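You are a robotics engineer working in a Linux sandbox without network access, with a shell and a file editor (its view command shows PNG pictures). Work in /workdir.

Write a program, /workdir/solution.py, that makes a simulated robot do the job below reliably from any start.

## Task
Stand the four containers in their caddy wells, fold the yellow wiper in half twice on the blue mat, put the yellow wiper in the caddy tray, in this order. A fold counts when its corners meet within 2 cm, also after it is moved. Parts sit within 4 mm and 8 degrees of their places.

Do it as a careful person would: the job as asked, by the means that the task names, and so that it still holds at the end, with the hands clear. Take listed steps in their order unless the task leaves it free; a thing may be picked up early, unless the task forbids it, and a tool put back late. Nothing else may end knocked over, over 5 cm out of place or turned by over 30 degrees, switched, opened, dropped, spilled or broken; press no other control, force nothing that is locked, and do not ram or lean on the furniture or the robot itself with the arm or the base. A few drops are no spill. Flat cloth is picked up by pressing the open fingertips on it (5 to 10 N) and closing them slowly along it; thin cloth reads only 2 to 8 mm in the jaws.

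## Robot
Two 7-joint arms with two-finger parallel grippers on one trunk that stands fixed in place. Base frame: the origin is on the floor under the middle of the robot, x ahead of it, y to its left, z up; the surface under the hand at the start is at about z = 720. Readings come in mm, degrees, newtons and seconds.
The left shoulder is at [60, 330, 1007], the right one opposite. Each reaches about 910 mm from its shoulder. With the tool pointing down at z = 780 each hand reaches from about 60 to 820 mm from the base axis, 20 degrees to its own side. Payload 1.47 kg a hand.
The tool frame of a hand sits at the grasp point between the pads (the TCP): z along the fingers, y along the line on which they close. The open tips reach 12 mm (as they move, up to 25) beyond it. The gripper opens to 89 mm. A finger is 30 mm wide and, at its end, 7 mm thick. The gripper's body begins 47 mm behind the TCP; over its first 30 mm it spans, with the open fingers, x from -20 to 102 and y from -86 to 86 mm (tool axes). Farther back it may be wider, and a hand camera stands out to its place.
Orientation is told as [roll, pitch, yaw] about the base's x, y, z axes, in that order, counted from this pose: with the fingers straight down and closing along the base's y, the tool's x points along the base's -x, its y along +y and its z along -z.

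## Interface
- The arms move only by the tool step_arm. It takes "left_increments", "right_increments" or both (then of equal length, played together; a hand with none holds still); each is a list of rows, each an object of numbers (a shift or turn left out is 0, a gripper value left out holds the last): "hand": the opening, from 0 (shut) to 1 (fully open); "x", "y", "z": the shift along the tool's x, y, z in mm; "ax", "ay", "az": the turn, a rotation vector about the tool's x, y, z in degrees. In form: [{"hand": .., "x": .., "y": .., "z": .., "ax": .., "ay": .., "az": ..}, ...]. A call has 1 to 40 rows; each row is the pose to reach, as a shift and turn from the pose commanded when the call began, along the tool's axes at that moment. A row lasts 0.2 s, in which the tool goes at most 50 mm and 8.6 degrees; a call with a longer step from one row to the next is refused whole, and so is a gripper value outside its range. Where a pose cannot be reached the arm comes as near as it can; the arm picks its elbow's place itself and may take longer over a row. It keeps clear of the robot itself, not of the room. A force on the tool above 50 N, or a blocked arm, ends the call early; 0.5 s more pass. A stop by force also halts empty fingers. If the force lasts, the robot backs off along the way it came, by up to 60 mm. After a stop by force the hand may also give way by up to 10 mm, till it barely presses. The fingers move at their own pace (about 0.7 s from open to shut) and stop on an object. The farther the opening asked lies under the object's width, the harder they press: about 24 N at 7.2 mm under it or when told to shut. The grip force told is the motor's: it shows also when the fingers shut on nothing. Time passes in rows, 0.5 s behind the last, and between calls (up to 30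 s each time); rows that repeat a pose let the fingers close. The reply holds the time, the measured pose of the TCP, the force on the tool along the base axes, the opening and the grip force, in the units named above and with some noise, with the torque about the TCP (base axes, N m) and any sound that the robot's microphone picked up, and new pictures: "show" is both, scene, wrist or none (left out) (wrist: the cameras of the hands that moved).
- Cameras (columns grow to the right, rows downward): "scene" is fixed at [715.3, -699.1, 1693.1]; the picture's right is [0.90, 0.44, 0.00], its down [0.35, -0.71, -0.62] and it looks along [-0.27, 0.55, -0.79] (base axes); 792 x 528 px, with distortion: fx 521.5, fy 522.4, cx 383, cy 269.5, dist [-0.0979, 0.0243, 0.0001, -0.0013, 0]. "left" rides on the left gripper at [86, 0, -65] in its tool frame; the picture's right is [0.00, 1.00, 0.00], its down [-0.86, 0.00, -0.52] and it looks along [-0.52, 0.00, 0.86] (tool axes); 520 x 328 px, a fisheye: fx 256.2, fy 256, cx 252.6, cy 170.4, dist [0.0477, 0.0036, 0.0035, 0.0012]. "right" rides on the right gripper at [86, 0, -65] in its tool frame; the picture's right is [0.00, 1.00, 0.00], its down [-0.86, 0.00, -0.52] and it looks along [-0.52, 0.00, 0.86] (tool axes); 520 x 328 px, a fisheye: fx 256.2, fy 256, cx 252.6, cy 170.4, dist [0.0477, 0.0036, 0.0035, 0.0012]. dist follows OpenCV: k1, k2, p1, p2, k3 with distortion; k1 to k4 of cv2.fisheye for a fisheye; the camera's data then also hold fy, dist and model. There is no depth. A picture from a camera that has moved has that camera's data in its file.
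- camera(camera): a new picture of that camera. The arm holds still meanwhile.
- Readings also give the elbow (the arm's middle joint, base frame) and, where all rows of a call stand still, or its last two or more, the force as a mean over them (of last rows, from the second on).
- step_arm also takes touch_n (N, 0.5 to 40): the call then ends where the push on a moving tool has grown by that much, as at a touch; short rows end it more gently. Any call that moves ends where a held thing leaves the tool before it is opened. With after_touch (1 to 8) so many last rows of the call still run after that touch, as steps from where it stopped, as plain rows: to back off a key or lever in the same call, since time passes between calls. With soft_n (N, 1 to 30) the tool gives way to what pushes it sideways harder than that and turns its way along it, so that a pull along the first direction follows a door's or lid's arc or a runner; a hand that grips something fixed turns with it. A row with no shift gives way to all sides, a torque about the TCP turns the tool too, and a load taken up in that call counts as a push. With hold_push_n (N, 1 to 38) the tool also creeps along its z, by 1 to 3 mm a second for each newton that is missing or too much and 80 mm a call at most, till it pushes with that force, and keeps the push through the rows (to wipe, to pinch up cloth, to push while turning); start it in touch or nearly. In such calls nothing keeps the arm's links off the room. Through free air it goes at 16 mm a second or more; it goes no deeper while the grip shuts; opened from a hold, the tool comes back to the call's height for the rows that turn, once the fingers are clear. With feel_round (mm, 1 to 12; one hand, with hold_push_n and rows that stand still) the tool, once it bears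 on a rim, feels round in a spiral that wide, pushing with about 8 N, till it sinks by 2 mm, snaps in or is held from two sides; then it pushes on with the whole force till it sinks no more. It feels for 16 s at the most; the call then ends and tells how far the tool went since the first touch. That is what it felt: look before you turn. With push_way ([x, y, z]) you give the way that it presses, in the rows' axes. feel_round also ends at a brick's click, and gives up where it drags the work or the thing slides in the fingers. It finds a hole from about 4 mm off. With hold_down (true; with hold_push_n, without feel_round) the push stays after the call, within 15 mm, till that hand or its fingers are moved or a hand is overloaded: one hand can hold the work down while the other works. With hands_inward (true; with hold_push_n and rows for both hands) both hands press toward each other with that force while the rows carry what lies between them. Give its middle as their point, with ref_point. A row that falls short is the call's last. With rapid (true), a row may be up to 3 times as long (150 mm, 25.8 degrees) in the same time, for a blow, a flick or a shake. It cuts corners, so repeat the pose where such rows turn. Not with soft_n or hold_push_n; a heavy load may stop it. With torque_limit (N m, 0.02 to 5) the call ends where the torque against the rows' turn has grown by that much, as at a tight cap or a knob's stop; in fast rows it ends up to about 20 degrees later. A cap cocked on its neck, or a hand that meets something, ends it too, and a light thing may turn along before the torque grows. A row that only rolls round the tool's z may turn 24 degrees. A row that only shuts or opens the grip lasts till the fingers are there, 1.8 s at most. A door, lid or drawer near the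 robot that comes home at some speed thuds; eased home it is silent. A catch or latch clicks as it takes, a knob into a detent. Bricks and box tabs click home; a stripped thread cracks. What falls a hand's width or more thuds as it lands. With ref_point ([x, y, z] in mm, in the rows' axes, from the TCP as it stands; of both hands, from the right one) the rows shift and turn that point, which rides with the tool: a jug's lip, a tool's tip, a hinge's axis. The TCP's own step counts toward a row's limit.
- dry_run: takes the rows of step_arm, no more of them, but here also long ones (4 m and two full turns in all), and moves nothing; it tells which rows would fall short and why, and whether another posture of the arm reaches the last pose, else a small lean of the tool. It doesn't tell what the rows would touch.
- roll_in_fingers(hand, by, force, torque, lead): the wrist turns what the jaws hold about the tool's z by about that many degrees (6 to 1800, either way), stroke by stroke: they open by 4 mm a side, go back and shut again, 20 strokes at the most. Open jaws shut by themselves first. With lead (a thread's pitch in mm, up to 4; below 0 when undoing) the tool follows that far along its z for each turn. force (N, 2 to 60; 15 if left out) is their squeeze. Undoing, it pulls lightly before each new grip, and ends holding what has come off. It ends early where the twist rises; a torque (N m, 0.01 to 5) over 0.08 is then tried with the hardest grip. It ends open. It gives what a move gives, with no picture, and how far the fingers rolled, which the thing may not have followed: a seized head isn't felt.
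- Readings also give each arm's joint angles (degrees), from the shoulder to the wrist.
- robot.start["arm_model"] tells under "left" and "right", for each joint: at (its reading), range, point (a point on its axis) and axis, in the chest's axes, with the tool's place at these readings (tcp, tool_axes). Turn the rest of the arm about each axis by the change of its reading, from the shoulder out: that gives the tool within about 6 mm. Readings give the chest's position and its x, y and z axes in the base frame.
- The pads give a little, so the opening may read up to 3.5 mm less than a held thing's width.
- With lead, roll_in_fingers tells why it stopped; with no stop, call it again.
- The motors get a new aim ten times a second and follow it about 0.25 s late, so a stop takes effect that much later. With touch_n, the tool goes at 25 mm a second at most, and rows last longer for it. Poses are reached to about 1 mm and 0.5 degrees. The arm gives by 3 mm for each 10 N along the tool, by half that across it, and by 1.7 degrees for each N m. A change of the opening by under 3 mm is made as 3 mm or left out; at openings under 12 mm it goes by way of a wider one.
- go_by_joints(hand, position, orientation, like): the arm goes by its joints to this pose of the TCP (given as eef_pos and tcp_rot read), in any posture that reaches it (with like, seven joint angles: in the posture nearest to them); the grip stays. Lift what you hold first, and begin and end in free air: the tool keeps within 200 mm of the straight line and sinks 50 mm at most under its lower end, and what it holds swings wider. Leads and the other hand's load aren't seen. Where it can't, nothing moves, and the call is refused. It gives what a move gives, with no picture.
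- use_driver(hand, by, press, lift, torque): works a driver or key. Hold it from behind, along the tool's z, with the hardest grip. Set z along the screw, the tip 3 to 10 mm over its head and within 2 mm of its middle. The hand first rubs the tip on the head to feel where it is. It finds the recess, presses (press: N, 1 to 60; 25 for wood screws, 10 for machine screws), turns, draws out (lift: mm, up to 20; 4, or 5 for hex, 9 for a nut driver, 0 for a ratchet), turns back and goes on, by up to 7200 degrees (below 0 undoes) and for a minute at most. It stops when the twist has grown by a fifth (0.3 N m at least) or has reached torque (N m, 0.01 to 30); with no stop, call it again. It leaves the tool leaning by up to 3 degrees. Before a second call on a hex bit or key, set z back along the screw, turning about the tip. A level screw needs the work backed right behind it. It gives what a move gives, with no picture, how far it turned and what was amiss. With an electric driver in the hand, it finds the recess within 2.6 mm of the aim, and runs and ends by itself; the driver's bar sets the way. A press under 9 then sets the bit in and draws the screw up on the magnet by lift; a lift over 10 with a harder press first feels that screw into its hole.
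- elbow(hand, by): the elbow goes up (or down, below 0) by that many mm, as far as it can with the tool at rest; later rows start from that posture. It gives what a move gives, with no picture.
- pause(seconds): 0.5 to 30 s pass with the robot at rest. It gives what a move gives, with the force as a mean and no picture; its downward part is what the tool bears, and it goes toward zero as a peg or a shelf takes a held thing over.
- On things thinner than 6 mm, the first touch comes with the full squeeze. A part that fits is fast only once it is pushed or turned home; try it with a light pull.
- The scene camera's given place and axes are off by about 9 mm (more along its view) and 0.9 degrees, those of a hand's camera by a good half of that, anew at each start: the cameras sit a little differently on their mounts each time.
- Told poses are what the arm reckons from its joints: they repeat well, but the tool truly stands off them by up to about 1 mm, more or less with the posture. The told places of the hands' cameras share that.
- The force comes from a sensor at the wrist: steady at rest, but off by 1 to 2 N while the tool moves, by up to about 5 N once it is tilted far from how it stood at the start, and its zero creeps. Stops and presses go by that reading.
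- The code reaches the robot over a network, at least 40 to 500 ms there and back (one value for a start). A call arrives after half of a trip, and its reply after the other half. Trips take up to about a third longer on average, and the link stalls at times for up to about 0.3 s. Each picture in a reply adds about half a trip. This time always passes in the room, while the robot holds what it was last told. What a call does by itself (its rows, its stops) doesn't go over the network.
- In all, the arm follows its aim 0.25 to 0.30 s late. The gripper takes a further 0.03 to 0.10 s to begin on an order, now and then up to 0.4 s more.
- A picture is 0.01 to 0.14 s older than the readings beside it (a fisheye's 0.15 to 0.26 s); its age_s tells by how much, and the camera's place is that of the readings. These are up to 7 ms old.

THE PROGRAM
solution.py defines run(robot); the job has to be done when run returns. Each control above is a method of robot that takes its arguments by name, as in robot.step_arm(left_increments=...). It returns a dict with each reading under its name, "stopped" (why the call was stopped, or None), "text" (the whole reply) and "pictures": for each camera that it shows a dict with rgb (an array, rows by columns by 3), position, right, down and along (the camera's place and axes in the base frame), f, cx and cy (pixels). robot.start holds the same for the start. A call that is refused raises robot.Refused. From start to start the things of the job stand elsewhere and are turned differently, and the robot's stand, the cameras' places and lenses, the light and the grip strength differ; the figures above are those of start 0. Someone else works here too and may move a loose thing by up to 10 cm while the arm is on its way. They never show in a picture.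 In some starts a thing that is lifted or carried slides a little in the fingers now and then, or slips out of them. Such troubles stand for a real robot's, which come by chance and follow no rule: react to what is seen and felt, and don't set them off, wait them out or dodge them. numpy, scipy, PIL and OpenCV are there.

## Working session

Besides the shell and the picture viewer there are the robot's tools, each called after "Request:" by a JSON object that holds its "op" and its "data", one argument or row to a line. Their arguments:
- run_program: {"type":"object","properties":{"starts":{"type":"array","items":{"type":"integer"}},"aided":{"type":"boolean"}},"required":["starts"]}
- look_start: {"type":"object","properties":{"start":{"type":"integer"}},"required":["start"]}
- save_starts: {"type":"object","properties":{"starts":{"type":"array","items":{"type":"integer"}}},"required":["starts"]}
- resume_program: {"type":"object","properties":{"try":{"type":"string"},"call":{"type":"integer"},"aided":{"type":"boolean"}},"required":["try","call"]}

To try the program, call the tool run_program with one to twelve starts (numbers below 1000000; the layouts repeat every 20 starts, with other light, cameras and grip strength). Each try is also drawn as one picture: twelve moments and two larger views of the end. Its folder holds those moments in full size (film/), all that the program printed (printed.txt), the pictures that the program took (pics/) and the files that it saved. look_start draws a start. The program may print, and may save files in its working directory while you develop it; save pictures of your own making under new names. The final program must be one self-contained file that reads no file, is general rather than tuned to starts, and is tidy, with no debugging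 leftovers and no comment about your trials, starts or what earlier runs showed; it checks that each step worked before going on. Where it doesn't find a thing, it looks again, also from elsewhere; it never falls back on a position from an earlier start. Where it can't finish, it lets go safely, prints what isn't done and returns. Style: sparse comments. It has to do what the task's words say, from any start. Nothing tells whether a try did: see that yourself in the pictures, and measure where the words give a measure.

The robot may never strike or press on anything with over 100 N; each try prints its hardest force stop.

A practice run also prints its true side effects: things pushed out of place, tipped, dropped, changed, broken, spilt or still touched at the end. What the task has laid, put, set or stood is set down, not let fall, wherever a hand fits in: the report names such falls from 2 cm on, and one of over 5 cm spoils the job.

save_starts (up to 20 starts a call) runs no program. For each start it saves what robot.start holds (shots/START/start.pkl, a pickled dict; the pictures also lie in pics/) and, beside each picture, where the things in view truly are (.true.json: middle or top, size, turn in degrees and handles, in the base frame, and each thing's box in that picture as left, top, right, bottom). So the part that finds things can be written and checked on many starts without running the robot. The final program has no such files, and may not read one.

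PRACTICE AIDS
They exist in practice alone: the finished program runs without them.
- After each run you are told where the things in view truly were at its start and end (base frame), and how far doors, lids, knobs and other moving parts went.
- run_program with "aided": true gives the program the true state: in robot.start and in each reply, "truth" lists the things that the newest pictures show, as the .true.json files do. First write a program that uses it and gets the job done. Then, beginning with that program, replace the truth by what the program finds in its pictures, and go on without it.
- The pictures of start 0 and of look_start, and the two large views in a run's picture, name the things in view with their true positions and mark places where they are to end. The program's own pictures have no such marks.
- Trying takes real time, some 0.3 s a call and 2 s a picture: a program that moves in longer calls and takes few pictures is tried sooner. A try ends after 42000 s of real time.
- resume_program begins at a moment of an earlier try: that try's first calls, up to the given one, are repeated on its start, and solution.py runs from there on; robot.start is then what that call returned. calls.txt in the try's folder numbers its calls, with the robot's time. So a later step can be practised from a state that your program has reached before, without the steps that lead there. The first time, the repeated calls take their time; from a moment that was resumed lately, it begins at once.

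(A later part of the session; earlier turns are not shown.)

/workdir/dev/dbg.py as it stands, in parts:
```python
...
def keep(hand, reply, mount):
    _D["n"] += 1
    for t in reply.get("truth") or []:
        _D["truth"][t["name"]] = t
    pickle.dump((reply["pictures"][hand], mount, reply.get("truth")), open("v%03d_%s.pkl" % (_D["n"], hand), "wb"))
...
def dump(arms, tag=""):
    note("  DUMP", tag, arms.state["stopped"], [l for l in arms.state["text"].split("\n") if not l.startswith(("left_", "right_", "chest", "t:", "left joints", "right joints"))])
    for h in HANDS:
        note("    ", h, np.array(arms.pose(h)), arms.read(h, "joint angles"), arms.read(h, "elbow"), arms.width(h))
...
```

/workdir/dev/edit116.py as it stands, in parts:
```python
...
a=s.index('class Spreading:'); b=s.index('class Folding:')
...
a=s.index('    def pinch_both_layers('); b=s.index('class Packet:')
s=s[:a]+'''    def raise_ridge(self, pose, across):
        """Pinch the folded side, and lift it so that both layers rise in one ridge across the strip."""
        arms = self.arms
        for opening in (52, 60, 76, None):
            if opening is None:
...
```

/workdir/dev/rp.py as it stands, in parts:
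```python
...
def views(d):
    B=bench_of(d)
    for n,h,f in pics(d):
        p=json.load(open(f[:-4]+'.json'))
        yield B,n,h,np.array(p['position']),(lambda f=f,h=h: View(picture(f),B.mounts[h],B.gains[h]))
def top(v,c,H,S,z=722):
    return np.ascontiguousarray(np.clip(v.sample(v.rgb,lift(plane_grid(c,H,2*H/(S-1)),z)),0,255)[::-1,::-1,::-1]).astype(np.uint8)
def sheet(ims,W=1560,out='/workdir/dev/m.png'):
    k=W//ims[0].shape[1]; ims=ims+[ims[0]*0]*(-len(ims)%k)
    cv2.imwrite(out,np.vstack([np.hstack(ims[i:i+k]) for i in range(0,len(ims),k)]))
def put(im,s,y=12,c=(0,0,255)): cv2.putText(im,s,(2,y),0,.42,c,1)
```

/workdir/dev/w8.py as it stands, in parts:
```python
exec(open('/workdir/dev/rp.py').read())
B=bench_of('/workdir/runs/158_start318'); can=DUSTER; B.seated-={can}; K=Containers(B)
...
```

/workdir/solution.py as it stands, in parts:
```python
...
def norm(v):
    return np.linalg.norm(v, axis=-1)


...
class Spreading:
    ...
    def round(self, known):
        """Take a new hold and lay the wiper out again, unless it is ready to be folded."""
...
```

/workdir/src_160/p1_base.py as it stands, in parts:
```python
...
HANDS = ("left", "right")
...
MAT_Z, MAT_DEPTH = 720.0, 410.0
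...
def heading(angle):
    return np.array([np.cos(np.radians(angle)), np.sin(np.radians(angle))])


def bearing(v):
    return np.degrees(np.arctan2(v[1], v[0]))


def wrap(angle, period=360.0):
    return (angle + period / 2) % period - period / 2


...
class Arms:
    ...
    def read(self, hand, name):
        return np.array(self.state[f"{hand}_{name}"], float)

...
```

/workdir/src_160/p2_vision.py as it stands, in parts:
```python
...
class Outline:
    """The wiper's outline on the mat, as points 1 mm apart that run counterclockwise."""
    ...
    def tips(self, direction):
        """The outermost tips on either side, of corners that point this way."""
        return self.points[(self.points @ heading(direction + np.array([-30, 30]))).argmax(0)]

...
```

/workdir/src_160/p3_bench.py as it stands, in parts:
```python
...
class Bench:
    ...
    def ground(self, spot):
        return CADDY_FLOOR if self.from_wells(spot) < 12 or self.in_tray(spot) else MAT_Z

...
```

Request:
{"op": "run_program", "data": {
  "starts": [407,408,409,410,411,412,413,414,415,416,417,418]
}}

```text
start 407: the program ran to its end; ended at 5153 s after 2121 calls; force stops 0; side effects: none; picture: runs/160_start407/film.png
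truly, at the start (base frame, mm): rinse bottle middle [607.0, 231.0, 790.0], turned -11.0 degrees; swab canister middle [372.0, 426.0, 773.0], turned -63.0 degrees; duster can middle [385.0, 156.0, 782.0], turned -163.0 degrees; lens fluid vial middle [570.0, 149.0, 764.0], turned 13.0 degrees; yellow wiper middle [453.0, -56.0, 735.0], its own corners [[494.0, -26.0, 721.0], [547.0, -91.0, 743.0], [344.0, -120.0, 721.0], [435.0, 29.0, 721.0]], 31% lying open; blue mat top [480.0, -30.0, 720.0], turned -90.0 degrees; caddy tray top [420.0, -340.0, 724.0], turned -90.0 degrees; wipe-down caddy middle [456.0, -340.0, 737.0], turned -90.0 degrees
truly, at the end (base frame, mm): rinse bottle middle [559.0, -258.0, 794.0], turned -10.0 degrees; swab canister middle [560.0, -435.0, 777.0], turned -29.0 degrees; duster can middle [559.0, -376.0, 786.0], turned -164.0 degrees; lens fluid vial middle [559.0, -321.0, 768.0], turned 2.0 degrees; yellow wiper middle [553.0, 209.0, 728.0], its own corners [[372.0, 212.0, 721.0], [531.0, 222.0, 722.0], [687.0, 124.0, 721.0], [585.0, 335.0, 747.0]], 48% lying open; blue mat top [480.0, -30.0, 720.0], turned -90.0 degrees; caddy tray top [420.0, -340.0, 724.0], turned -90.0 degrees; wipe-down caddy middle [456.0, -340.0, 737.0], turned -90.0 degrees
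Taking the wiper anew, since a pleat does not come out.
On the mat, the corners lie 16 mm apart.
In the tray, the corners lie 18 mm apart.
Folding again, since the corners do not meet.
Trying again, since the first fold is uneven.
Taking the wiper anew, since a move ended early (out of reach).
Taking the wiper anew, since a pleat does not come out.
Taking the wiper anew, since the wiper lies in a bundle.
On the mat, the corners lie 22 mm apart.
Folding again, since the corners do not meet.
Folding again, since the corners do not meet.
Taking the wiper anew, since the wiper cannot be taken where it lies.
On the mat, the corners lie 21 mm apart.
Folding again, since the corners do not meet.
Taking the wiper anew, since a move ended early (out of reach).
Trying again, since the wiper does not lie flat.
Not done: the wiper does not lie folded in the tray.

start 408: the program ran to its end; ended at 1566 s after 774 calls; force stops 0; side effects: none; picture: runs/160_start408/film.png
truly, at the start (base frame, mm): rinse bottle middle [385.0, 395.0, 790.0], turned 132.0 degrees; swab canister middle [558.0, 196.0, 773.0], turned -23.0 degrees; duster can middle [613.0, 354.0, 782.0], turned -7.0 degrees; lens fluid vial middle [450.0, 501.0, 764.0], turned -173.0 degrees; yellow wiper middle [450.0, 49.0, 735.0], its own corners [[500.0, 98.0, 721.0], [548.0, 21.0, 739.0], [340.0, -13.0, 721.0], [441.0, 128.0, 721.0]], 30% lying open; blue mat top [430.0, 20.0, 720.0], turned -90.0 degrees; caddy tray top [370.0, -290.0, 724.0], turned -90.0 degrees; wipe-down caddy middle [406.0, -290.0, 737.0], turned -90.0 degrees; laser line leaflet middle [741.0, 0.0, 853.0], turned 90.0 degrees
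truly, at the end (base frame, mm): rinse bottle middle [510.0, -208.0, 794.0], turned -171.0 degrees; swab canister middle [510.0, -387.0, 777.0], turned -22.0 degrees; duster can middle [509.0, -327.0, 786.0], turned -13.0 degrees; lens fluid vial middle [510.0, -269.0, 768.0], turned -55.0 degrees; yellow wiper middle [370.0, -286.0, 731.0], its own corners [[320.0, -201.0, 728.0], [317.0, -204.0, 728.0], [320.0, -202.0, 739.0], [322.0, -200.0, 725.0]], 24% lying open; blue mat top [430.0, 20.0, 720.0], turned -90.0 degrees; caddy tray top [370.0, -290.0, 724.0], turned -90.0 degrees; wipe-down caddy middle [406.0, -290.0, 737.0], turned -90.0 degrees
Looking for the rinse bottle again, since the rinse bottle slipped.
Looking for the lens fluid vial again, since the lens fluid vial slipped.
Looking for the lens fluid vial again, since the lens fluid vial slipped.
Looking for the duster can again, since a move ended early (stopped in row 1 (right hand): the held thing left the tool; the commanded pose is now the measured one).
On the mat, the corners lie 12 mm apart.
In the tray, the corners lie 16 mm apart.
Done.

start 409: the program ran to its end; ended at 2742 s after 1304 calls; force stops 0; side effects: none; picture: runs/160_start409/film.png
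truly, at the start (base frame, mm): rinse bottle middle [328.0, 243.0, 790.0], turned 29.0 degrees; swab canister middle [602.0, 323.0, 773.0], turned 162.0 degrees; duster can middle [406.0, 232.0, 782.0], turned -95.0 degrees; lens fluid vial middle [314.0, 409.0, 764.0], turned 160.0 degrees; yellow wiper middle [424.0, 18.0, 734.0], its own corners [[455.0, 95.0, 721.0], [523.0, 17.0, 737.0], [347.0, -81.0, 721.0], [370.0, 85.0, 721.0]], 31% lying open; blue mat top [480.0, 20.0, 720.0], turned -90.0 degrees; caddy tray top [420.0, -290.0, 724.0], turned -90.0 degrees; wipe-down caddy middle [456.0, -290.0, 737.0], turned -90.0 degrees; laser line leaflet middle [791.0, 0.0, 853.0], turned 90.0 degrees
truly, at the end (base frame, mm): rinse bottle middle [522.0, -198.0, 794.0], turned 32.0 degrees; swab canister middle [533.0, -376.0, 777.0], turned 172.0 degrees; duster can middle [530.0, -316.0, 786.0], turned -5.0 degrees; lens fluid vial middle [527.0, -260.0, 768.0], turned 49.0 degrees; yellow wiper middle [384.0, -284.0, 729.0], its own corners [[336.0, -203.0, 739.0], [329.0, -199.0, 726.0], [329.0, -200.0, 734.0], [328.0, -205.0, 736.0]], 26% lying open; blue mat top [480.0, 20.0, 720.0], turned -90.0 degrees; caddy tray top [388.0, -289.0, 724.0], turned -87.0 degrees; wipe-down caddy middle [424.0, -287.0, 737.0], turned -87.0 degrees
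Looking for the duster can again, since a move ended early (stopped in row 9 (right hand): the held thing left the tool; the commanded pose is now the measured one).
Looking for the lens fluid vial again, since the lens fluid vial slipped.
Taking the wiper anew, since the wiper cannot be taken where it lies.
Taking the wiper anew, since the wiper lies in a bundle.
On the mat, the corners lie 22 mm apart.
Folding again, since the corners do not meet.
Taking the wiper anew, since the wiper lies in a bundle.
Trying again, since the first fold is uneven.
Taking the wiper anew, since the wiper lies in a bundle.
Taking the wiper anew, since the wiper cannot be taken where it lies.
On the mat, a corner is turned in.
Folding again, since the corners do not meet.
Taking the wiper anew, since the wiper cannot be taken where it lies.
Taking the wiper anew, since the wiper cannot be taken where it lies.
On the mat, the corners lie 15 mm apart.
In the tray, the corners lie 13 mm apart.
Done.

start 410: the program ran to its end; ended at 1085 s after 496 calls; force stops 0; side effects: none; picture: runs/160_start410/film.png
truly, at the start (base frame, mm): rinse bottle middle [489.0, 323.0, 790.0], turned 167.0 degrees; swab canister middle [549.0, 109.0, 773.0], turned 19.0 degrees; duster can middle [368.0, 360.0, 782.0], turned -30.0 degrees; lens fluid vial middle [503.0, 161.0, 764.0], turned -130.0 degrees; yellow wiper middle [430.0, -32.0, 737.0], its own corners [[449.0, 29.0, 721.0], [531.0, -13.0, 735.0], [369.0, -139.0, 721.0], [372.0, 30.0, 721.0]], 30% lying open; blue mat top [480.0, -30.0, 720.0], turned -90.0 degrees; caddy tray top [420.0, -340.0, 724.0], turned -90.0 degrees; wipe-down caddy middle [456.0, -340.0, 737.0], turned -90.0 degrees; laser line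 leaflet middle [791.0, -50.0, 853.0], turned 90.0 degrees
truly, at the end (base frame, mm): rinse bottle middle [560.0, -259.0, 794.0], turned 167.0 degrees; swab canister middle [560.0, -437.0, 777.0], turned 18.0 degrees; duster can middle [559.0, -377.0, 786.0], turned -31.0 degrees; lens fluid vial middle [560.0, -321.0, 768.0], turned -130.0 degrees; yellow wiper middle [418.0, -335.0, 730.0], its own corners [[370.0, -249.0, 725.0], [376.0, -249.0, 732.0], [364.0, -247.0, 729.0], [363.0, -254.0, 729.0]], 25% lying open; blue mat top [480.0, -30.0, 720.0], turned -90.0 degrees; caddy tray top [420.0, -340.0, 724.0], turned -90.0 degrees; wipe-down caddy middle [456.0, -340.0, 737.0], turned -90.0 degrees
On the mat, the corners lie 25 mm apart.
Folding again, since the corners do not meet.
On the mat, the corners lie 14 mm apart.
In the tray, the corners lie 14 mm apart.
Done.

start 411: the program ran to its end; ended at 5127 s after 2186 calls; force stops 0; side effects: none; picture: runs/160_start411/film.png
truly, at the start (base frame, mm): rinse bottle middle [325.0, 71.0, 790.0], turned 104.0 degrees; swab canister middle [535.0, 246.0, 773.0], turned 48.0 degrees; duster can middle [408.0, 229.0, 782.0], turned 72.0 degrees; lens fluid vial middle [556.0, 65.0, 764.0], turned -154.0 degrees; yellow wiper middle [420.0, -60.0, 735.0], its own corners [[440.0, -10.0, 721.0], [520.0, -27.0, 735.0], [356.0, -165.0, 721.0], [357.0, 6.0, 721.0]], 31% lying open; blue mat top [430.0, -80.0, 720.0], turned -90.0 degrees; caddy tray top [370.0, -390.0, 724.0], turned -90.0 degrees; laser line leaflet middle [741.0, -100.0, 853.0], turned 90.0 degrees; wipe-down caddy middle [406.0, -390.0, 737.0], turned -90.0 degrees; beam shield middle [870.0, 205.0,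 775.0], turned 180.0 degrees; beam shield middle [920.0, 205.0, 775.0], turned 180.0 degrees; laser tube middle [918.0, 301.0, 745.0], turned -90.0 degrees; filter slide middle [970.0, 205.0, 749.0], turned 180.0 degrees
truly, at the end (base frame, mm): rinse bottle middle [510.0, -308.0, 794.0], turned 166.0 degrees; swab canister middle [510.0, -486.0, 777.0], turned 105.0 degrees; duster can middle [510.0, -426.0, 786.0], turned 72.0 degrees; lens fluid vial middle [508.0, -370.0, 768.0], turned -154.0 degrees; yellow wiper middle [472.0, 237.0, 732.0], its own corners [[414.0, 321.0, 728.0], [478.0, 346.0, 730.0], [410.0, 158.0, 721.0], [409.0, 164.0, 722.0]], 24% lying open; blue mat top [430.0, -80.0, 720.0], turned -90.0 degrees; caddy tray top [369.0, -390.0, 724.0], turned -90.0 degrees; wipe-down caddy middle [405.0, -390.0, 737.0], turned -90.0 degrees
Looking for the rinse bottle again, since a move ended early (stopped in row 5 (right hand): the held thing left the tool; the commanded pose is now the measured one).
Taking the wiper anew, since the wiper lies in a bundle.
On the mat, the corners lie 13 mm apart.
In the tray, the corners lie 21 mm apart.
Folding again, since the corners do not meet.
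On the mat, a corner is turned in.
Folding again, since the corners do not meet.
On the mat, the corners lie 26 mm apart.
Folding again, since the corners do not meet.
Folding again, since the corners do not meet.
Taking the wiper anew, since the wiper cannot be taken where it lies.
Taking the wiper anew, since the wiper lies in a bundle.
Trying again, since the first fold is uneven.
On the mat, the corners lie 12 mm apart.
In the tray, the corners lie 23 mm apart.
Folding again, since the corners do not meet.
On the mat, the corners lie 22 mm apart.
Folding again, since the corners do not meet.
Taking the wiper anew, since the wiper lies in a bundle.
Taking the wiper anew, since the wiper lies in a bundle.
Taking the wiper anew, since the wiper lies in a bundle.
On the mat, a corner is turned in.
Folding again, since the corners do not meet.
On the mat, the corners lie 20 mm apart.
Folding again, since the corners do not meet.
On the mat, a corner is turned in.
Folding again, since the corners do not meet.
Trying again, since the wiper does not lie flat.
Not done: the wiper does not lie folded in the tray.

start 412: the program ran to its end; ended at 3397 s after 1540 calls; force stops 0; side effects: none; picture: runs/160_start412/film.png
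truly, at the start (base frame, mm): rinse bottle middle [627.0, 77.0, 790.0], turned -165.0 degrees; swab canister middle [665.0, 244.0, 773.0], turned -160.0 degrees; duster can middle [514.0, 211.0, 782.0], turned -150.0 degrees; lens fluid vial middle [526.0, 380.0, 764.0], turned -162.0 degrees; yellow wiper middle [501.0, -25.0, 735.0], its own corners [[545.0, 47.0, 721.0], [588.0, -50.0, 729.0], [402.0, -99.0, 722.0], [487.0, 52.0, 722.0]], 29% lying open; blue mat top [580.0, -80.0, 720.0], turned -90.0 degrees; caddy tray top [520.0, -390.0, 724.0], turned -90.0 degrees; wipe-down caddy middle [556.0, -390.0, 737.0], turned -90.0 degrees
truly, at the end (base frame, mm): rinse bottle middle [660.0, -308.0, 794.0], turned -165.0 degrees; swab canister middle [660.0, -485.0, 777.0], turned -159.0 degrees; duster can middle [660.0, -426.0, 786.0], turned -87.0 degrees; lens fluid vial middle [660.0, -370.0, 768.0], turned 10.0 degrees; yellow wiper middle [520.0, -385.0, 730.0], its own corners [[482.0, -301.0, 736.0], [485.0, -318.0, 733.0], [476.0, -293.0, 734.0], [478.0, -293.0, 732.0]], 25% lying open; blue mat top [580.0, -80.0, 720.0], turned -90.0 degrees; caddy tray top [520.0, -390.0, 724.0], turned -90.0 degrees; wipe-down caddy middle [556.0, -390.0, 737.0], turned -90.0 degrees
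Taking the wiper anew, since the wiper lies in a bundle.
Taking the wiper anew, since a pleat does not come out.
Taking the wiper anew, since the wiper lies in a bundle.
Taking the wiper anew, since the wiper cannot be taken where it lies.
Trying again, since the first fold is uneven.
Trying again, since the first fold is uneven.
Taking the wiper anew, since a pleat does not come out.
On the mat, the corners lie 25 mm apart.
Folding again, since the corners do not meet.
On the mat, the corners lie 10 mm apart.
In the tray, the corners lie 12 mm apart.
Done.

start 413: the program ran to its end; ended at 1695 s after 865 calls; force stops 0; side effects: none; picture: runs/160_start413/film.png
truly, at the start (base frame, mm): rinse bottle middle [541.0, 324.0, 790.0], turned 76.0 degrees; swab canister middle [665.0, 438.0, 773.0], turned 163.0 degrees; duster can middle [573.0, 107.0, 782.0], turned 47.0 degrees; lens fluid vial middle [525.0, 190.0, 764.0], turned 122.0 degrees; yellow wiper middle [642.0, -35.0, 736.0], its own corners [[656.0, 39.0, 721.0], [734.0, -16.0, 743.0], [582.0, -142.0, 721.0], [589.0, 25.0, 721.0]], 29% lying open; blue mat top [630.0, -30.0, 720.0], turned -90.0 degrees; caddy tray top [570.0, -340.0, 724.0], turned -90.0 degrees; wipe-down caddy middle [606.0, -340.0, 737.0], turned -90.0 degrees
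truly, at the end (base frame, mm): rinse bottle middle [710.0, -258.0, 794.0], turned 75.0 degrees; swab canister middle [709.0, -437.0, 777.0], turned 164.0 degrees; duster can middle [710.0, -378.0, 786.0], turned 46.0 degrees; lens fluid vial middle [710.0, -322.0, 768.0], turned 121.0 degrees; yellow wiper middle [564.0, -354.0, 733.0], its own corners [[493.0, -281.0, 731.0], [510.0, -276.0, 727.0], [498.0, -282.0, 726.0], [497.0, -283.0, 730.0]], 23% lying open; blue mat top [630.0, -30.0, 720.0], turned -90.0 degrees; caddy tray top [570.0, -341.0, 724.0], turned -90.0 degrees; wipe-down caddy middle [606.0, -341.0, 737.0], turned -90.0 degrees
Taking the wiper anew, since the wiper cannot be taken where it lies.
Taking the wiper anew, since the wiper cannot be taken where it lies.
Taking the wiper anew, since the wiper cannot be taken where it lies.
Taking the wiper anew, since a pleat does not come out.
Taking the wiper anew, since the wiper lies in a bundle.
Taking the wiper anew, since the wiper cannot be taken where it lies.
On the mat, the corners lie 9 mm apart.
In the tray, the corners lie 11 mm apart.
Done.

start 414: the program ran to its end; ended at 1917 s after 866 calls; force stops 0; side effects: none; picture: runs/160_start414/film.png
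truly, at the start (base frame, mm): rinse bottle middle [330.0, 550.0, 790.0], turned 102.0 degrees; swab canister middle [303.0, 318.0, 773.0], turned -148.0 degrees; duster can middle [529.0, 470.0, 782.0], turned -180.0 degrees; lens fluid vial middle [405.0, 590.0, 764.0], turned -7.0 degrees; yellow wiper middle [399.0, 60.0, 734.0], its own corners [[440.0, 83.0, 721.0], [490.0, 24.0, 740.0], [284.0, 4.0, 721.0], [403.0, 140.0, 721.0]], 29% lying open; blue mat top [430.0, 70.0, 720.0], turned -90.0 degrees; caddy tray top [370.0, -240.0, 724.0], turned -90.0 degrees; laser line leaflet middle [741.0, 50.0, 853.0], turned 90.0 degrees; wipe-down caddy middle [406.0, -240.0, 737.0], turned -90.0 degrees
truly, at the end (base frame, mm): rinse bottle middle [511.0, -160.0, 794.0], turned 119.0 degrees; swab canister middle [510.0, -338.0, 777.0], turned -147.0 degrees; duster can middle [510.0, -279.0, 786.0], turned -180.0 degrees; lens fluid vial middle [510.0, -221.0, 768.0], turned 171.0 degrees; yellow wiper middle [369.0, -248.0, 732.0], its own corners [[327.0, -162.0, 737.0], [328.0, -159.0, 725.0], [327.0, -160.0, 728.0], [326.0, -161.0, 729.0]], 23% lying open; blue mat top [430.0, 70.0, 720.0], turned -90.0 degrees; caddy tray top [370.0, -241.0, 724.0], turned -90.0 degrees; wipe-down caddy middle [406.0, -241.0, 737.0], turned -90.0 degrees
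Looking for the rinse bottle again, since a move ended early (stopped in row 8 (right hand): the held thing left the tool; the commanded pose is now the measured one).
On the mat, the corners lie 20 mm apart.
Folding again, since the corners do not meet.
Taking the wiper anew, since the wiper lies in a bundle.
On the mat, the corners lie 26 mm apart.
Folding again, since the corners do not meet.
On the mat, the corners lie 24 mm apart.
Folding again, since the corners do not meet.
On the mat, the corners lie 11 mm apart.
In the tray, the corners lie 11 mm apart.
Done.

start 415: the program ran to its end; ended at 559 s after 282 calls; force stops 0; side effects: none; picture: runs/160_start415/film.png
truly, at the start (base frame, mm): rinse bottle middle [551.0, 261.0, 790.0], turned 93.0 degrees; swab canister middle [402.0, 114.0, 773.0], turned -44.0 degrees; duster can middle [542.0, 188.0, 782.0], turned -153.0 degrees; lens fluid vial middle [307.0, 248.0, 764.0], turned 148.0 degrees; yellow wiper middle [467.0, -33.0, 734.0], its own corners [[512.0, 5.0, 721.0], [570.0, -52.0, 736.0], [359.0, -89.0, 722.0], [457.0, 53.0, 721.0]], 31% lying open; blue mat top [480.0, -30.0, 720.0], turned -90.0 degrees; caddy tray top [420.0, -340.0, 724.0], turned -90.0 degrees; wipe-down caddy middle [456.0, -340.0, 737.0], turned -90.0 degrees; laser line leaflet middle [791.0, -50.0, 853.0], turned 90.0 degrees
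truly, at the end (base frame, mm): rinse bottle middle [561.0, -259.0, 794.0], turned 93.0 degrees; swab canister middle [559.0, -436.0, 777.0], turned -44.0 degrees; duster can middle [560.0, -377.0, 786.0], turned -152.0 degrees; lens fluid vial middle [559.0, -321.0, 768.0], turned 148.0 degrees; yellow wiper middle [426.0, -339.0, 732.0], its own corners [[383.0, -254.0, 727.0], [382.0, -244.0, 728.0], [384.0, -244.0, 729.0], [384.0, -255.0, 725.0]], 24% lying open; blue mat top [480.0, -30.0, 720.0], turned -90.0 degrees; caddy tray top [420.0, -340.0, 724.0], turned -90.0 degrees; wipe-down caddy middle [456.0, -340.0, 737.0], turned -90.0 degrees
On the mat, the corners lie 14 mm apart.
In the tray, the corners lie 6 mm apart.
Done.

start 416: the program ran to its end; ended at 712 s after 355 calls; force stops 0; side effects: none; picture: runs/160_start416/film.png
truly, at the start (base frame, mm): rinse bottle middle [340.0, 244.0, 790.0], turned -40.0 degrees; swab canister middle [326.0, 451.0, 773.0], turned 107.0 degrees; duster can middle [446.0, 393.0, 782.0], turned -52.0 degrees; lens fluid vial middle [314.0, 178.0, 764.0], turned -99.0 degrees; yellow wiper middle [390.0, 19.0, 735.0], its own corners [[428.0, 70.0, 721.0], [482.0, 17.0, 740.0], [315.0, -55.0, 721.0], [341.0, 88.0, 721.0]], 29% lying open; blue mat top [430.0, 20.0, 720.0], turned -90.0 degrees; caddy tray top [370.0, -290.0, 724.0], turned -90.0 degrees; wipe-down caddy middle [406.0, -290.0, 737.0], turned -90.0 degrees; laser line leaflet middle [741.0, 0.0, 853.0], turned 90.0 degrees
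truly, at the end (base frame, mm): rinse bottle middle [510.0, -209.0, 794.0], turned -40.0 degrees; swab canister middle [509.0, -386.0, 777.0], turned 106.0 degrees; duster can middle [510.0, -327.0, 786.0], turned -56.0 degrees; lens fluid vial middle [509.0, -272.0, 768.0], turned -101.0 degrees; yellow wiper middle [373.0, -287.0, 729.0], its own corners [[332.0, -198.0, 728.0], [329.0, -196.0, 730.0], [331.0, -197.0, 732.0], [337.0, -197.0, 725.0]], 25% lying open; blue mat top [430.0, 20.0, 720.0], turned -90.0 degrees; caddy tray top [370.0, -290.0, 724.0], turned -90.0 degrees; wipe-down caddy middle [406.0, -291.0, 737.0], turned -90.0 degrees
On the mat, the corners lie 9 mm apart.
In the tray, the corners lie 8 mm apart.
Done.

start 417: the program ran to its end; ended at 888 s after 397 calls; force stops 0; side effects: none; picture: runs/160_start417/film.png
truly, at the start (base frame, mm): rinse bottle middle [724.0, 423.0, 790.0], turned -171.0 degrees; swab canister middle [587.0, 311.0, 773.0], turned -24.0 degrees; duster can middle [563.0, 140.0, 782.0], turned -151.0 degrees; lens fluid vial middle [467.0, 288.0, 764.0], turned -84.0 degrees; yellow wiper middle [460.0, -71.0, 735.0], its own corners [[490.0, -8.0, 721.0], [555.0, -80.0, 732.0], [378.0, -155.0, 721.0], [401.0, 9.0, 721.0]], 33% lying open; blue mat top [530.0, -30.0, 720.0], turned -90.0 degrees; caddy tray top [470.0, -340.0, 724.0], turned -90.0 degrees; wipe-down caddy middle [506.0, -340.0, 737.0], turned -90.0 degrees
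truly, at the end (base frame, mm): rinse bottle middle [610.0, -258.0, 794.0], turned 158.0 degrees; swab canister middle [610.0, -436.0, 777.0], turned -12.0 degrees; duster can middle [610.0, -376.0, 786.0], turned -151.0 degrees; lens fluid vial middle [610.0, -320.0, 768.0], turned -83.0 degrees; yellow wiper middle [465.0, -338.0, 730.0], its own corners [[416.0, -249.0, 728.0], [429.0, -253.0, 734.0], [413.0, -251.0, 731.0], [414.0, -252.0, 729.0]], 24% lying open; blue mat top [530.0, -30.0, 720.0], turned -90.0 degrees; caddy tray top [470.0, -340.0, 724.0], turned -90.0 degrees; wipe-down caddy middle [506.0, -340.0, 737.0], turned -90.0 degrees
Looking for the swab canister again, since the swab canister slipped.
On the mat, the corners lie 13 mm apart.
In the tray, the corners lie 16 mm apart.
Done.

start 418: the program ran to its end; ended at 1312 s after 608 calls; force stops 0; side effects: none; picture: runs/160_start418/film.png
truly, at the start (base frame, mm): rinse bottle middle [529.0, 176.0, 790.0], turned 44.0 degrees; swab canister middle [480.0, 388.0, 773.0], turned -3.0 degrees; duster can middle [272.0, 334.0, 782.0], turned -44.0 degrees; lens fluid vial middle [305.0, 150.0, 764.0], turned 95.0 degrees; yellow wiper middle [376.0, -117.0, 736.0], its own corners [[411.0, -73.0, 721.0], [469.0, -144.0, 736.0], [277.0, -194.0, 721.0], [353.0, -42.0, 721.0]], 29% lying open; blue mat top [430.0, -80.0, 720.0], turned -90.0 degrees; caddy tray top [370.0, -390.0, 724.0], turned -90.0 degrees; wipe-down caddy middle [406.0, -390.0, 737.0], turned -90.0 degrees; laser line leaflet middle [741.0, -100.0, 853.0], turned 90.0 degrees
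truly, at the end (base frame, mm): rinse bottle middle [509.0, -309.0, 794.0], turned 10.0 degrees; swab canister middle [509.0, -487.0, 777.0], turned -6.0 degrees; duster can middle [508.0, -427.0, 786.0], turned -44.0 degrees; lens fluid vial middle [510.0, -372.0, 768.0], turned 100.0 degrees; yellow wiper middle [359.0, -396.0, 730.0], its own corners [[301.0, -313.0, 729.0], [300.0, -315.0, 727.0], [301.0, -313.0, 725.0], [318.0, -314.0, 734.0]], 24% lying open; blue mat top [430.0, -80.0, 720.0], turned -90.0 degrees; caddy tray top [369.0, -391.0, 724.0], turned -90.0 degrees; wipe-down caddy middle [405.0, -391.0, 737.0], turned -90.0 degrees
Looking for the rinse bottle again, since a move ended early (stopped in row 5 (right hand): the held thing left the tool; the commanded pose is now the measured one).
Looking for the rinse bottle again, since a move ended early (stopped in row 5 (left hand): the held thing left the tool; the commanded pose is now the measured one).
Taking the wiper anew, since the wiper lies in a bundle.
On the mat, the corners lie 15 mm apart.
In the tray, the corners lie 28 mm apart.
Folding again, since the corners do not meet.
On the mat, the corners lie 17 mm apart.
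In the tray, the corners lie 17 mm apart.
Done.
```

```bash
cd /workdir; cp solution.py final_160.py; python3 - <<'EOF'
import numpy as np
C={408:[[320,-201,728],[317,-204,728],[320,-202,739],[322,-200,725]],
409:[[336,-203,739],[329,-199,726],[329,-200,734],[328,-205,736]],
410:[[370,-249,725],[376,-249,732],[364,-247,729],[363,-254,729]],
412:[[482,-301,736],[485,-318,733],[476,-293,734],[478,-293,732]],
413:[[493,-281,731],[510,-276,727],[498,-282,726],[497,-283,730]],
414:[[327,-162,737],[328,-159,725],[327,-160,728],[326,-161,729]],
415:[[383,-254,727],[382,-244,728],[384,-244,729],[384,-255,725]],
416:[[332,-198,728],[329,-196,730],[331,-197,732],[337,-197,725]],
417:[[416,-249,728],[429,-253,734],[413,-251,731],[414,-252,729]],
418:[[301,-313,729],[300,-315,727],[301,-313,725],[318,-314,734]]}
for k,c in C.items():
    c=np.array(c,float); print(k, round(np.linalg.norm(c[:,None]-c,axis=-1).max(),1))
# wells of the moved caddy in 409
t=np.radians(3); R=np.array([[np.cos(t),-np.sin(t)],[np.sin(t),np.cos(t)]])
for o,p in ((81.7,(522,-198)),(-95.8,(533,-376)),(-35.9,(530,-316)),(20,(527,-260))):
    print(np.round(np.array(p)-(np.array([388,-289])+R@[139.5,o]),1))
EOF
ls runs/160_start412/pics/*.png | sed 's/.*\///' | sort -n | tail -14; cat dev/pm.py | head -20; sed -n '/def tips/,$p' src/p2_vision.py
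```

```text
408 14.3
409 15.3
410 14.2
412 26.6
413 18.2
414 12.4
415 11.7
416 9.5
417 16.4
418 19.3
[-1.   2.1]
[0.7 1.4]
[0.8 1.5]
[0.7 1.7]
1532_right.png
1545_right.png
1558_right.png
1570_right.png
1573_left.png
1575_left.png
1583_left.png
1585_left.png
1590_right.png
1592_right.png
1611_right.png
1613_right.png
1615_right.png
1619_right.png
import sys,glob,json,os
exec(open('/workdir/final_151.py').read())
# pm.py SIZE run_startN first last : top views of the pictures of a try without logs
def load(f):
    j=json.load(open(f[:-4]+'.json')); j['rgb']=cv2.imread(f)[...,::-1].copy()
    j.setdefault('f',j.get('fx'))
    return View(j,np.zeros(6),1.0)
if __name__=='__main__':
    S=int(sys.argv[1]); d='/workdir/runs/'+sys.argv[2]; a,b=int(sys.argv[3]),int(sys.argv[4])
    T={int(l.split()[0]):float(l.split()[1]) for l in open(d+'/calls.txt')}
    ims=[]
    for f in sorted(glob.glob(d+'/pics/*.png'),key=lambda f:int(os.path.basename(f).split('_')[0])):
        n=int(os.path.basename(f).split('_')[0])
        if not a<=n<=b or 'scene' in f: continue
        v=load(f); h=v.origin[2]-720
        if h>300:
            c=v.origin[:2]+[40,0]; im=v.sample(v.rgb,lift(plane_grid(c,270,1.2),722))[::-1,::-1,::-1]
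        else: im=v.rgb[:,96:424,::-1]; c=v.origin[:2]
        im=cv2.resize(np.ascontiguousarray(im).astype(np.uint8),(S,S),interpolation=cv2.INTER_AREA)
        cv2.putText(im,'%d%s t%d'%(n,f.split('_')[-1][0],T.get(n-1,0)),(2,12),0,.42,(0,255,0),1)
    def tips(self, direction):
        """The outermost tips on either side, of corners that point this way."""
        return self.points[(self.points @ heading(direction + np.array([-30, 30]))).argmax(0)]

    def is_plain(self, tip, direction):
        """Whether the cloth near a tip is free of the shadow and the bulges that a corner turned in under it makes."""
        inside = plane_grid([36, 36], 18, 2.0).reshape(-1, 2)
        inside = tip + turned(inside[inside.sum(1) < 88], direction + 135)
        shade = self.at(self.shade, np.vstack([inside[0], inside[self.shown(inside, 9)]]))
        ahead, behind = np.roll(self.points, -10, 0) - self.points, self.points - np.roll(self.points, 10, 0)
        bends, left = wrap(bearing(ahead.T) - bearing(behind.T)), (self.points - tip) @ heading(direction + 90) > 0
        near = (np.abs(norm(self.points - tip) - 55) < 31) & self.shown(self.points, 22)
        waves = sum(np.ptp(np.r_[0, bends[near & side]]) for side in (left, ~left))
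        note("  PLAIN", np.ptp(shade), waves)  #D
        return np.ptp(shade) < 0.24 and waves < 50

    def setback(self, tip, direction):
        """How far behind a tip the top layer ends, where its edge shows as a dark line."""
        depths, slopes, steps = np.meshgrid(np.arange(4.0, 40), np.linspace(-0.25, 0.25, 11), np.arange(8.0, 50, 2))
        found = 0
        for side in (-45, 45):
            along, out = heading(direction + side), heading(direction - side)
            lines = tip - steps[..., None] * along - (depths + slopes * steps)[..., None] * out
            outer, line, inner = (self.at(self.shade, lines + way * out) for way in (3.5, 0, -3.5))
            dark = np.median((np.minimum(outer, inner) - line) * (self.at(self.depth, lines) > 5), -1).max(0)
            if dark.max() > 0.025:
                found = max(found, depths[0, dark.argmax(), 0])
        return found

    def rectangle(self):
        """The middle, turn (within 45 degrees) and size of the rectangle that the outline's straight parts lie on."""
        points = self.points
        normals = bearing((np.roll(points, -8, 0) - np.roll(points, 8, 0)).T) - 90
        turn = np.degrees(np.angle(np.exp(4j * np.radians(normals)).sum())) / 4
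        for width in (6.0, 3.0, 2.0):
            weights = np.exp(-(wrap(normals - turn, 90) / width) ** 2) + 1e-9
            turn += np.average(wrap(normals - turn, 90), weights=weights)
        local = turned(points - self.middle, -turn)
        middle = self.middle + turned((np.percentile(local, 8, 0) + np.percentile(local, 92, 0)) / 2, turn)
        reach = np.median([self.extent(middle, turn + a, np.linspace(-50, 50, 11)) for a in (0, 90, 180, 270)], 1)
        note("  rect", middle, turn, reach[:2] + reach[2:])  #D
        return middle + turned((reach[:2] - reach[2:]) / 2, turn), turn, reach[:2] + reach[2:]

    def extent(self, start, direction, offsets):
        """How far the wiper reaches in a direction, along lines at these offsets to its left."""
        steps = np.arange(0, 330, 0.5)
        lines = start + np.outer(offsets, heading(direction + 90))[:, None] + np.outer(steps, heading(direction))
        inside = self.at(self.mask.astype(np.float32), lines) > 0.5
        return np.where(inside.any(1), steps[-1] - steps[inside[:, ::-1].argmax(1)], 0)
```

View /workdir/runs/160_start412/film.png

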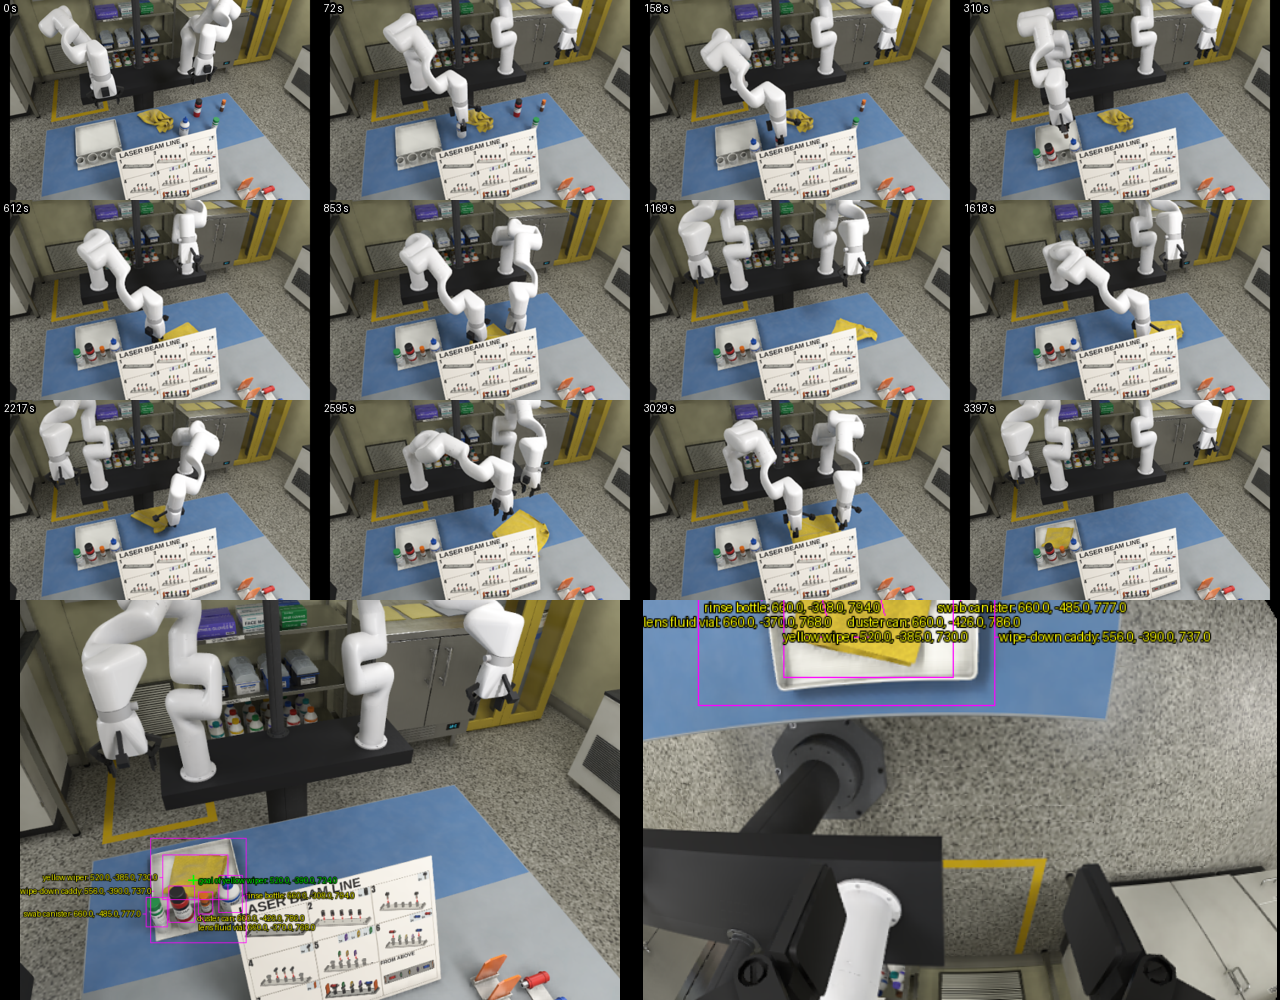

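```bash
cd /workdir; cat > dev/w9.py <<'EOF'
exec(open('/workdir/dev/rp.py').read())
ims=[]
for n,h in ((1583,'left'),(1585,'left'),(1613,'right'),(1615,'right')):
    im=cv2.imread(f'/workdir/runs/160_start412/pics/{n}_{h}.png')
    im=cv2.resize(im,(780,492),interpolation=cv2.INTER_CUBIC); put(im,str(n)); ims.append(im)
for n,h in ((1573,'left'),(1575,'left')):
    im=cv2.imread(f'/workdir/runs/160_start412/pics/{n}_{h}.png')
    im=cv2.resize(im,(780,492),interpolation=cv2.INTER_CUBIC); put(im,str(n)); ims.append(im)
sheet(ims)
EOF
python3 dev/w9.py
```

```text
(no output)
```

View /workdir/dev/m.png

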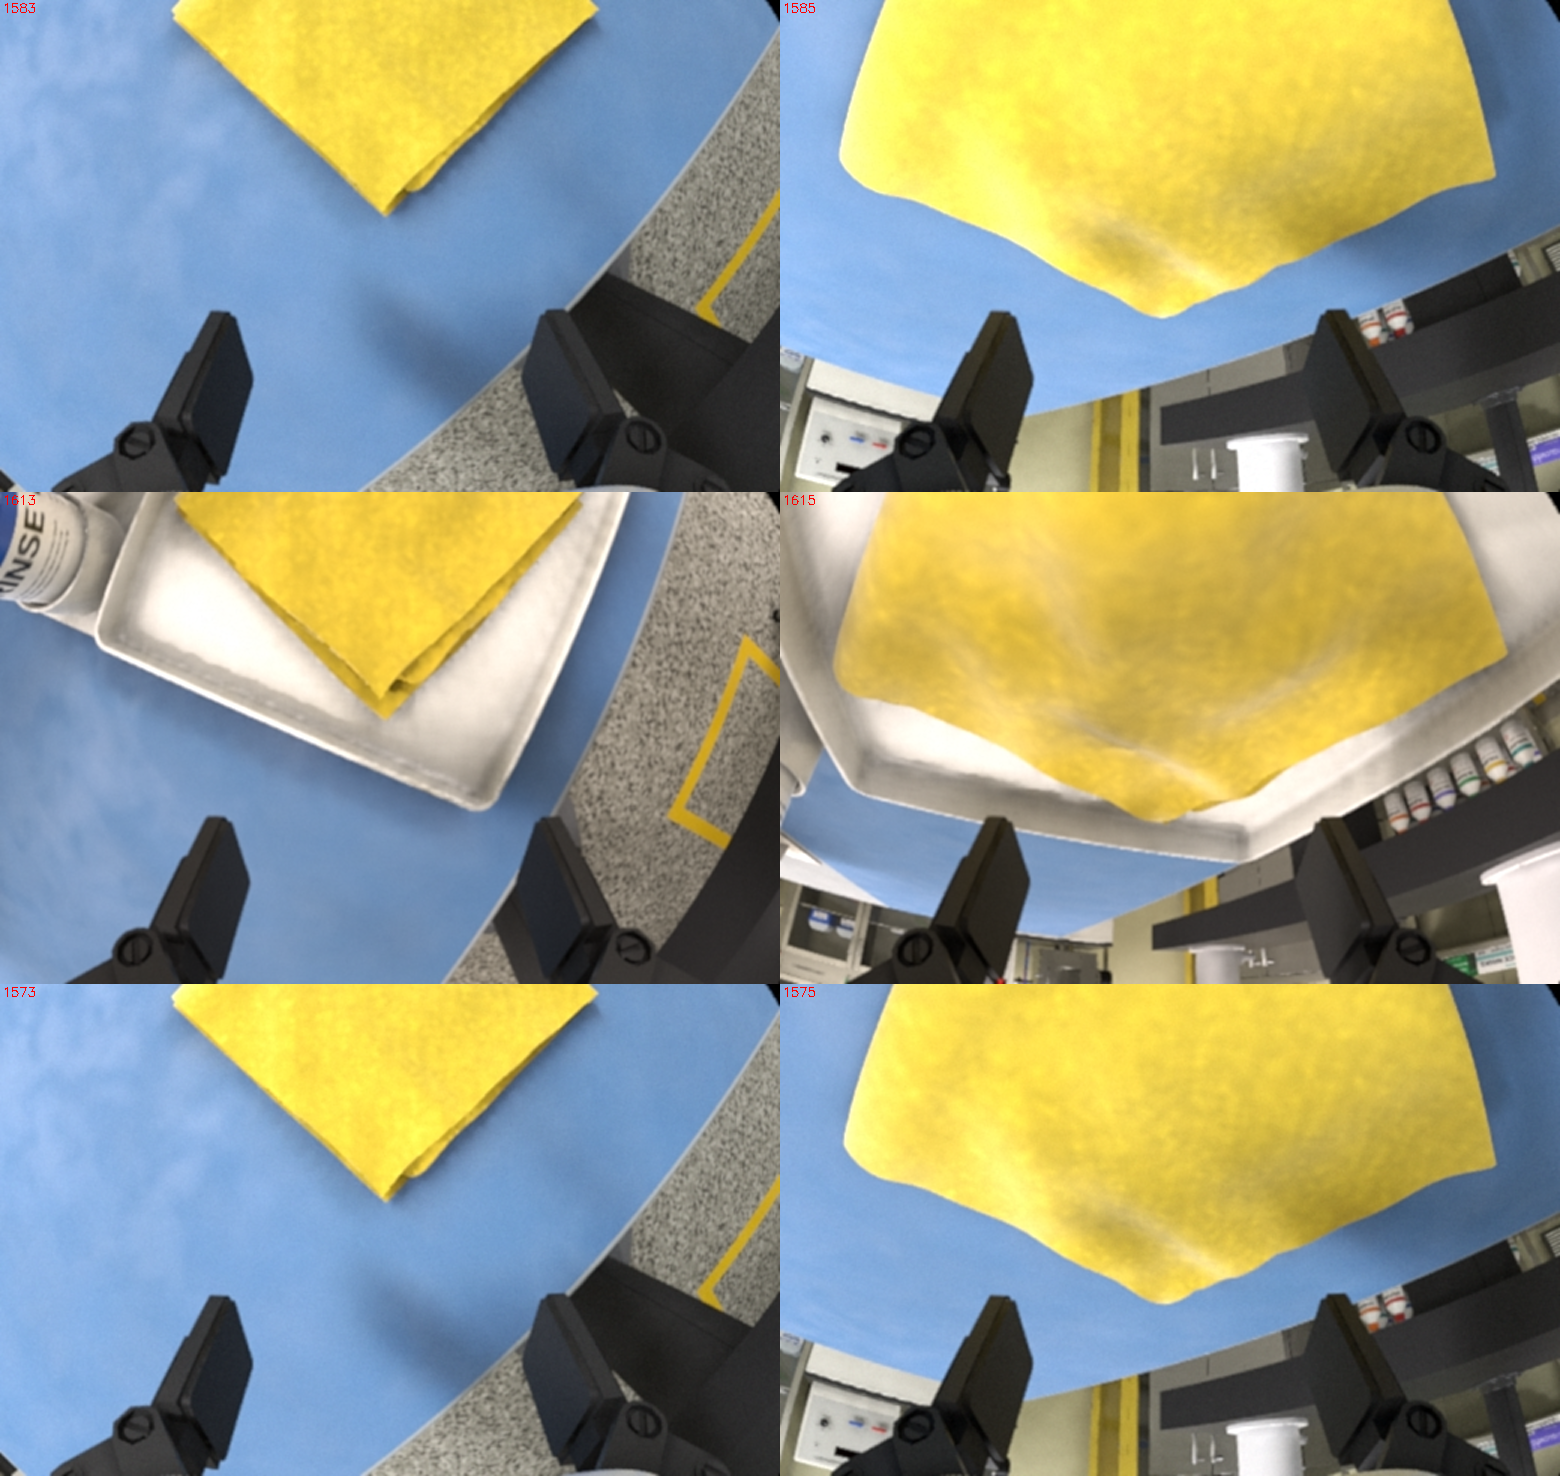

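```bash
cd /workdir; sed -n '/^class Outline/,/def corners/p' src/p2_vision.py; cat > dev/w10.py <<'EOF'
exec(open('/workdir/dev/rp.py').read())
runs=[f'151_start{n}' for n in (201,203,204,205,208,213,214,217,219)]+[f'158_start{n}' for n in (300,302,306,307,311,312,313,316)]+[f'160_start{n}' for n in (408,409,410,412,413,414,415,416,417,418)]
ims=[];keep={}
for r in runs:
    V=[(B,n,h,p,f) for B,n,h,p,f in views('/workdir/runs/'+r)]
    for hand in HANDS:
        k=max(i for i,x in enumerate(V) if x[2]==hand and x[3][2]<835)
        B,n,h,p,f=V[k-1]; v=f()
        d=bearing(v.axes[:,1]); tip=v.origin[:2]+22*heading(d); g=B.ground(tip)+1
        o=Outline(v,tip,B.middle-MAT_DEPTH/2,g); tips=o.tips(d); tip=tips.mean(0)
        keep[r,hand]=(o.points,d,tip)
        if hand=='right': continue
        P=o.points; a,b=np.roll(P,-4,0)-P,P-np.roll(P,4,0); bend=wrap(bearing(a.T)-bearing(b.T)); dist=norm(P-tip)
        m=(dist>13)&(dist<40); i=np.where(m)[0][bend[m].argmax()]; m2=(dist>7)&(dist<40); j=np.where(m2)[0][bend[m2].argmin()]
        print(r,'BAD ' if r[-3:] in('204','307','412') else '    ','spread %.0f convex %.0f at %.0f  concave %.0f at %.0f'%(norm(tips[0]-tips[1]),bend[i],dist[i],bend[j],dist[j]))
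        im=top(v,tip-15*heading(d),40,220,g); put(im,r[-3:]); ims.append(im)
sheet(ims); pickle.dump(keep,open('/workdir/dev/keep.pkl','wb'))
EOF
time timeout 280 python3 dev/w10.py
```

```text
class Outline:
    """The wiper's outline on the mat, as points 1 mm apart that run counterclockwise."""

    def __init__(self, view, centre, near_edge, z=MAT_Z + 2, palest=0.2):
        grid = plane_grid(centre, (260, 420), 1.0)
        mask = is_cloth(view, lift(grid, z), palest) & (grid[..., 0] > near_edge - 25)
        contours = cv2.findContours(mask, cv2.RETR_EXTERNAL, cv2.CHAIN_APPROX_NONE)[0]
        contour = max(contours, key=cv2.contourArea, default=None)
        if contour is None or cv2.contourArea(contour) < 1500:
            raise Trouble("the wiper is not in view")
        self.origin = grid[0, 0]
        self.shade = cv2.GaussianBlur(np.log(view.sample(view.rgb[..., :2].min(-1), lift(grid, z)) + 10), (0, 0), 1.5)
        self.mask = cv2.drawContours(np.zeros_like(mask), [contour], 0, 1, -1)
        self.middle, self.depth = grid[self.mask > 0].mean(0), ndimage.distance_transform_edt(self.mask)
        line = ndimage.gaussian_filter1d(contour[:, 0, ::-1].astype(float), 1.5, axis=0, mode="wrap") + self.origin
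        if cv2.contourArea(line.astype(np.float32), True) < 0:
            line = line[::-1]
        length = np.r_[0, np.cumsum(norm(np.diff(line, axis=0)))]
        self.points = np.stack([np.interp(np.arange(length[-1]), length, c) for c in line.T], -1)
        self.view, self.z = view, z

    def shown(self, points, border):
        return self.view.sees(lift(points, self.z), border)

    def at(self, image, points):
        return ndimage.map_coordinates(image, np.moveaxis(points - self.origin, -1, 0), order=1)

    def corners(self):
151_start201      spread 17 convex 10 at 22  concave -10 at 37
151_start203      spread 5 convex 11 at 22  concave -11 at 17
151_start204 BAD  spread 20 convex 11 at 36  concave -10 at 28
151_start205      spread 19 convex 17 at 40  concave -11 at 18
151_start208      spread 19 convex 10 at 14  concave -10 at 28
151_start213      spread 6 convex 11 at 27  concave -11 at 32
151_start214      spread 9 convex 11 at 20  concave -10 at 15
151_start217      spread 4 convex 10 at 17  concave -10 at 22
151_start219      spread 6 convex 11 at 22  concave -10 at 39
158_start300      spread 2 convex 12 at 14  concave -11 at 30
158_start302      spread 11 convex 11 at 20  concave -11 at 15
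158_start306      spread 18 convex 12 at 18  concave -18 at 21
158_start307 BAD  spread 15 convex 11 at 13  concave -20 at 40
158_start311      spread 16 convex 10 at 21  concave -14 at 16
158_start312      spread 3 convex 11 at 37  concave -10 at 39
158_start313      spread 13 convex 11 at 31  concave -11 at 36
158_start316      spread 3 convex 36 at 14  concave -37 at 10
160_start408      spread 2 convex 11 at 34  concave -11 at 29
160_start409      spread 10 convex 10 at 24  concave -10 at 14
160_start410      spread 14 convex 10 at 23  concave -10 at 36
160_start412 BAD  spread 5 convex 22 at 20  concave -21 at 15
160_start413      spread 3 convex 22 at 18  concave -21 at 12
160_start414      spread 2 convex 11 at 21  concave -10 at 16
160_start415      spread 4 convex 18 at 18  concave -12 at 14
160_start416      spread 7 convex 10 at 14  concave -10 at 26
160_start417      spread 12 convex 10 at 28  concave -10 at 23
160_start418      spread 16 convex 10 at 15  concave -10 at 14
real	0m18.112s
user	0m17.932s
sys	0m1.163s
```

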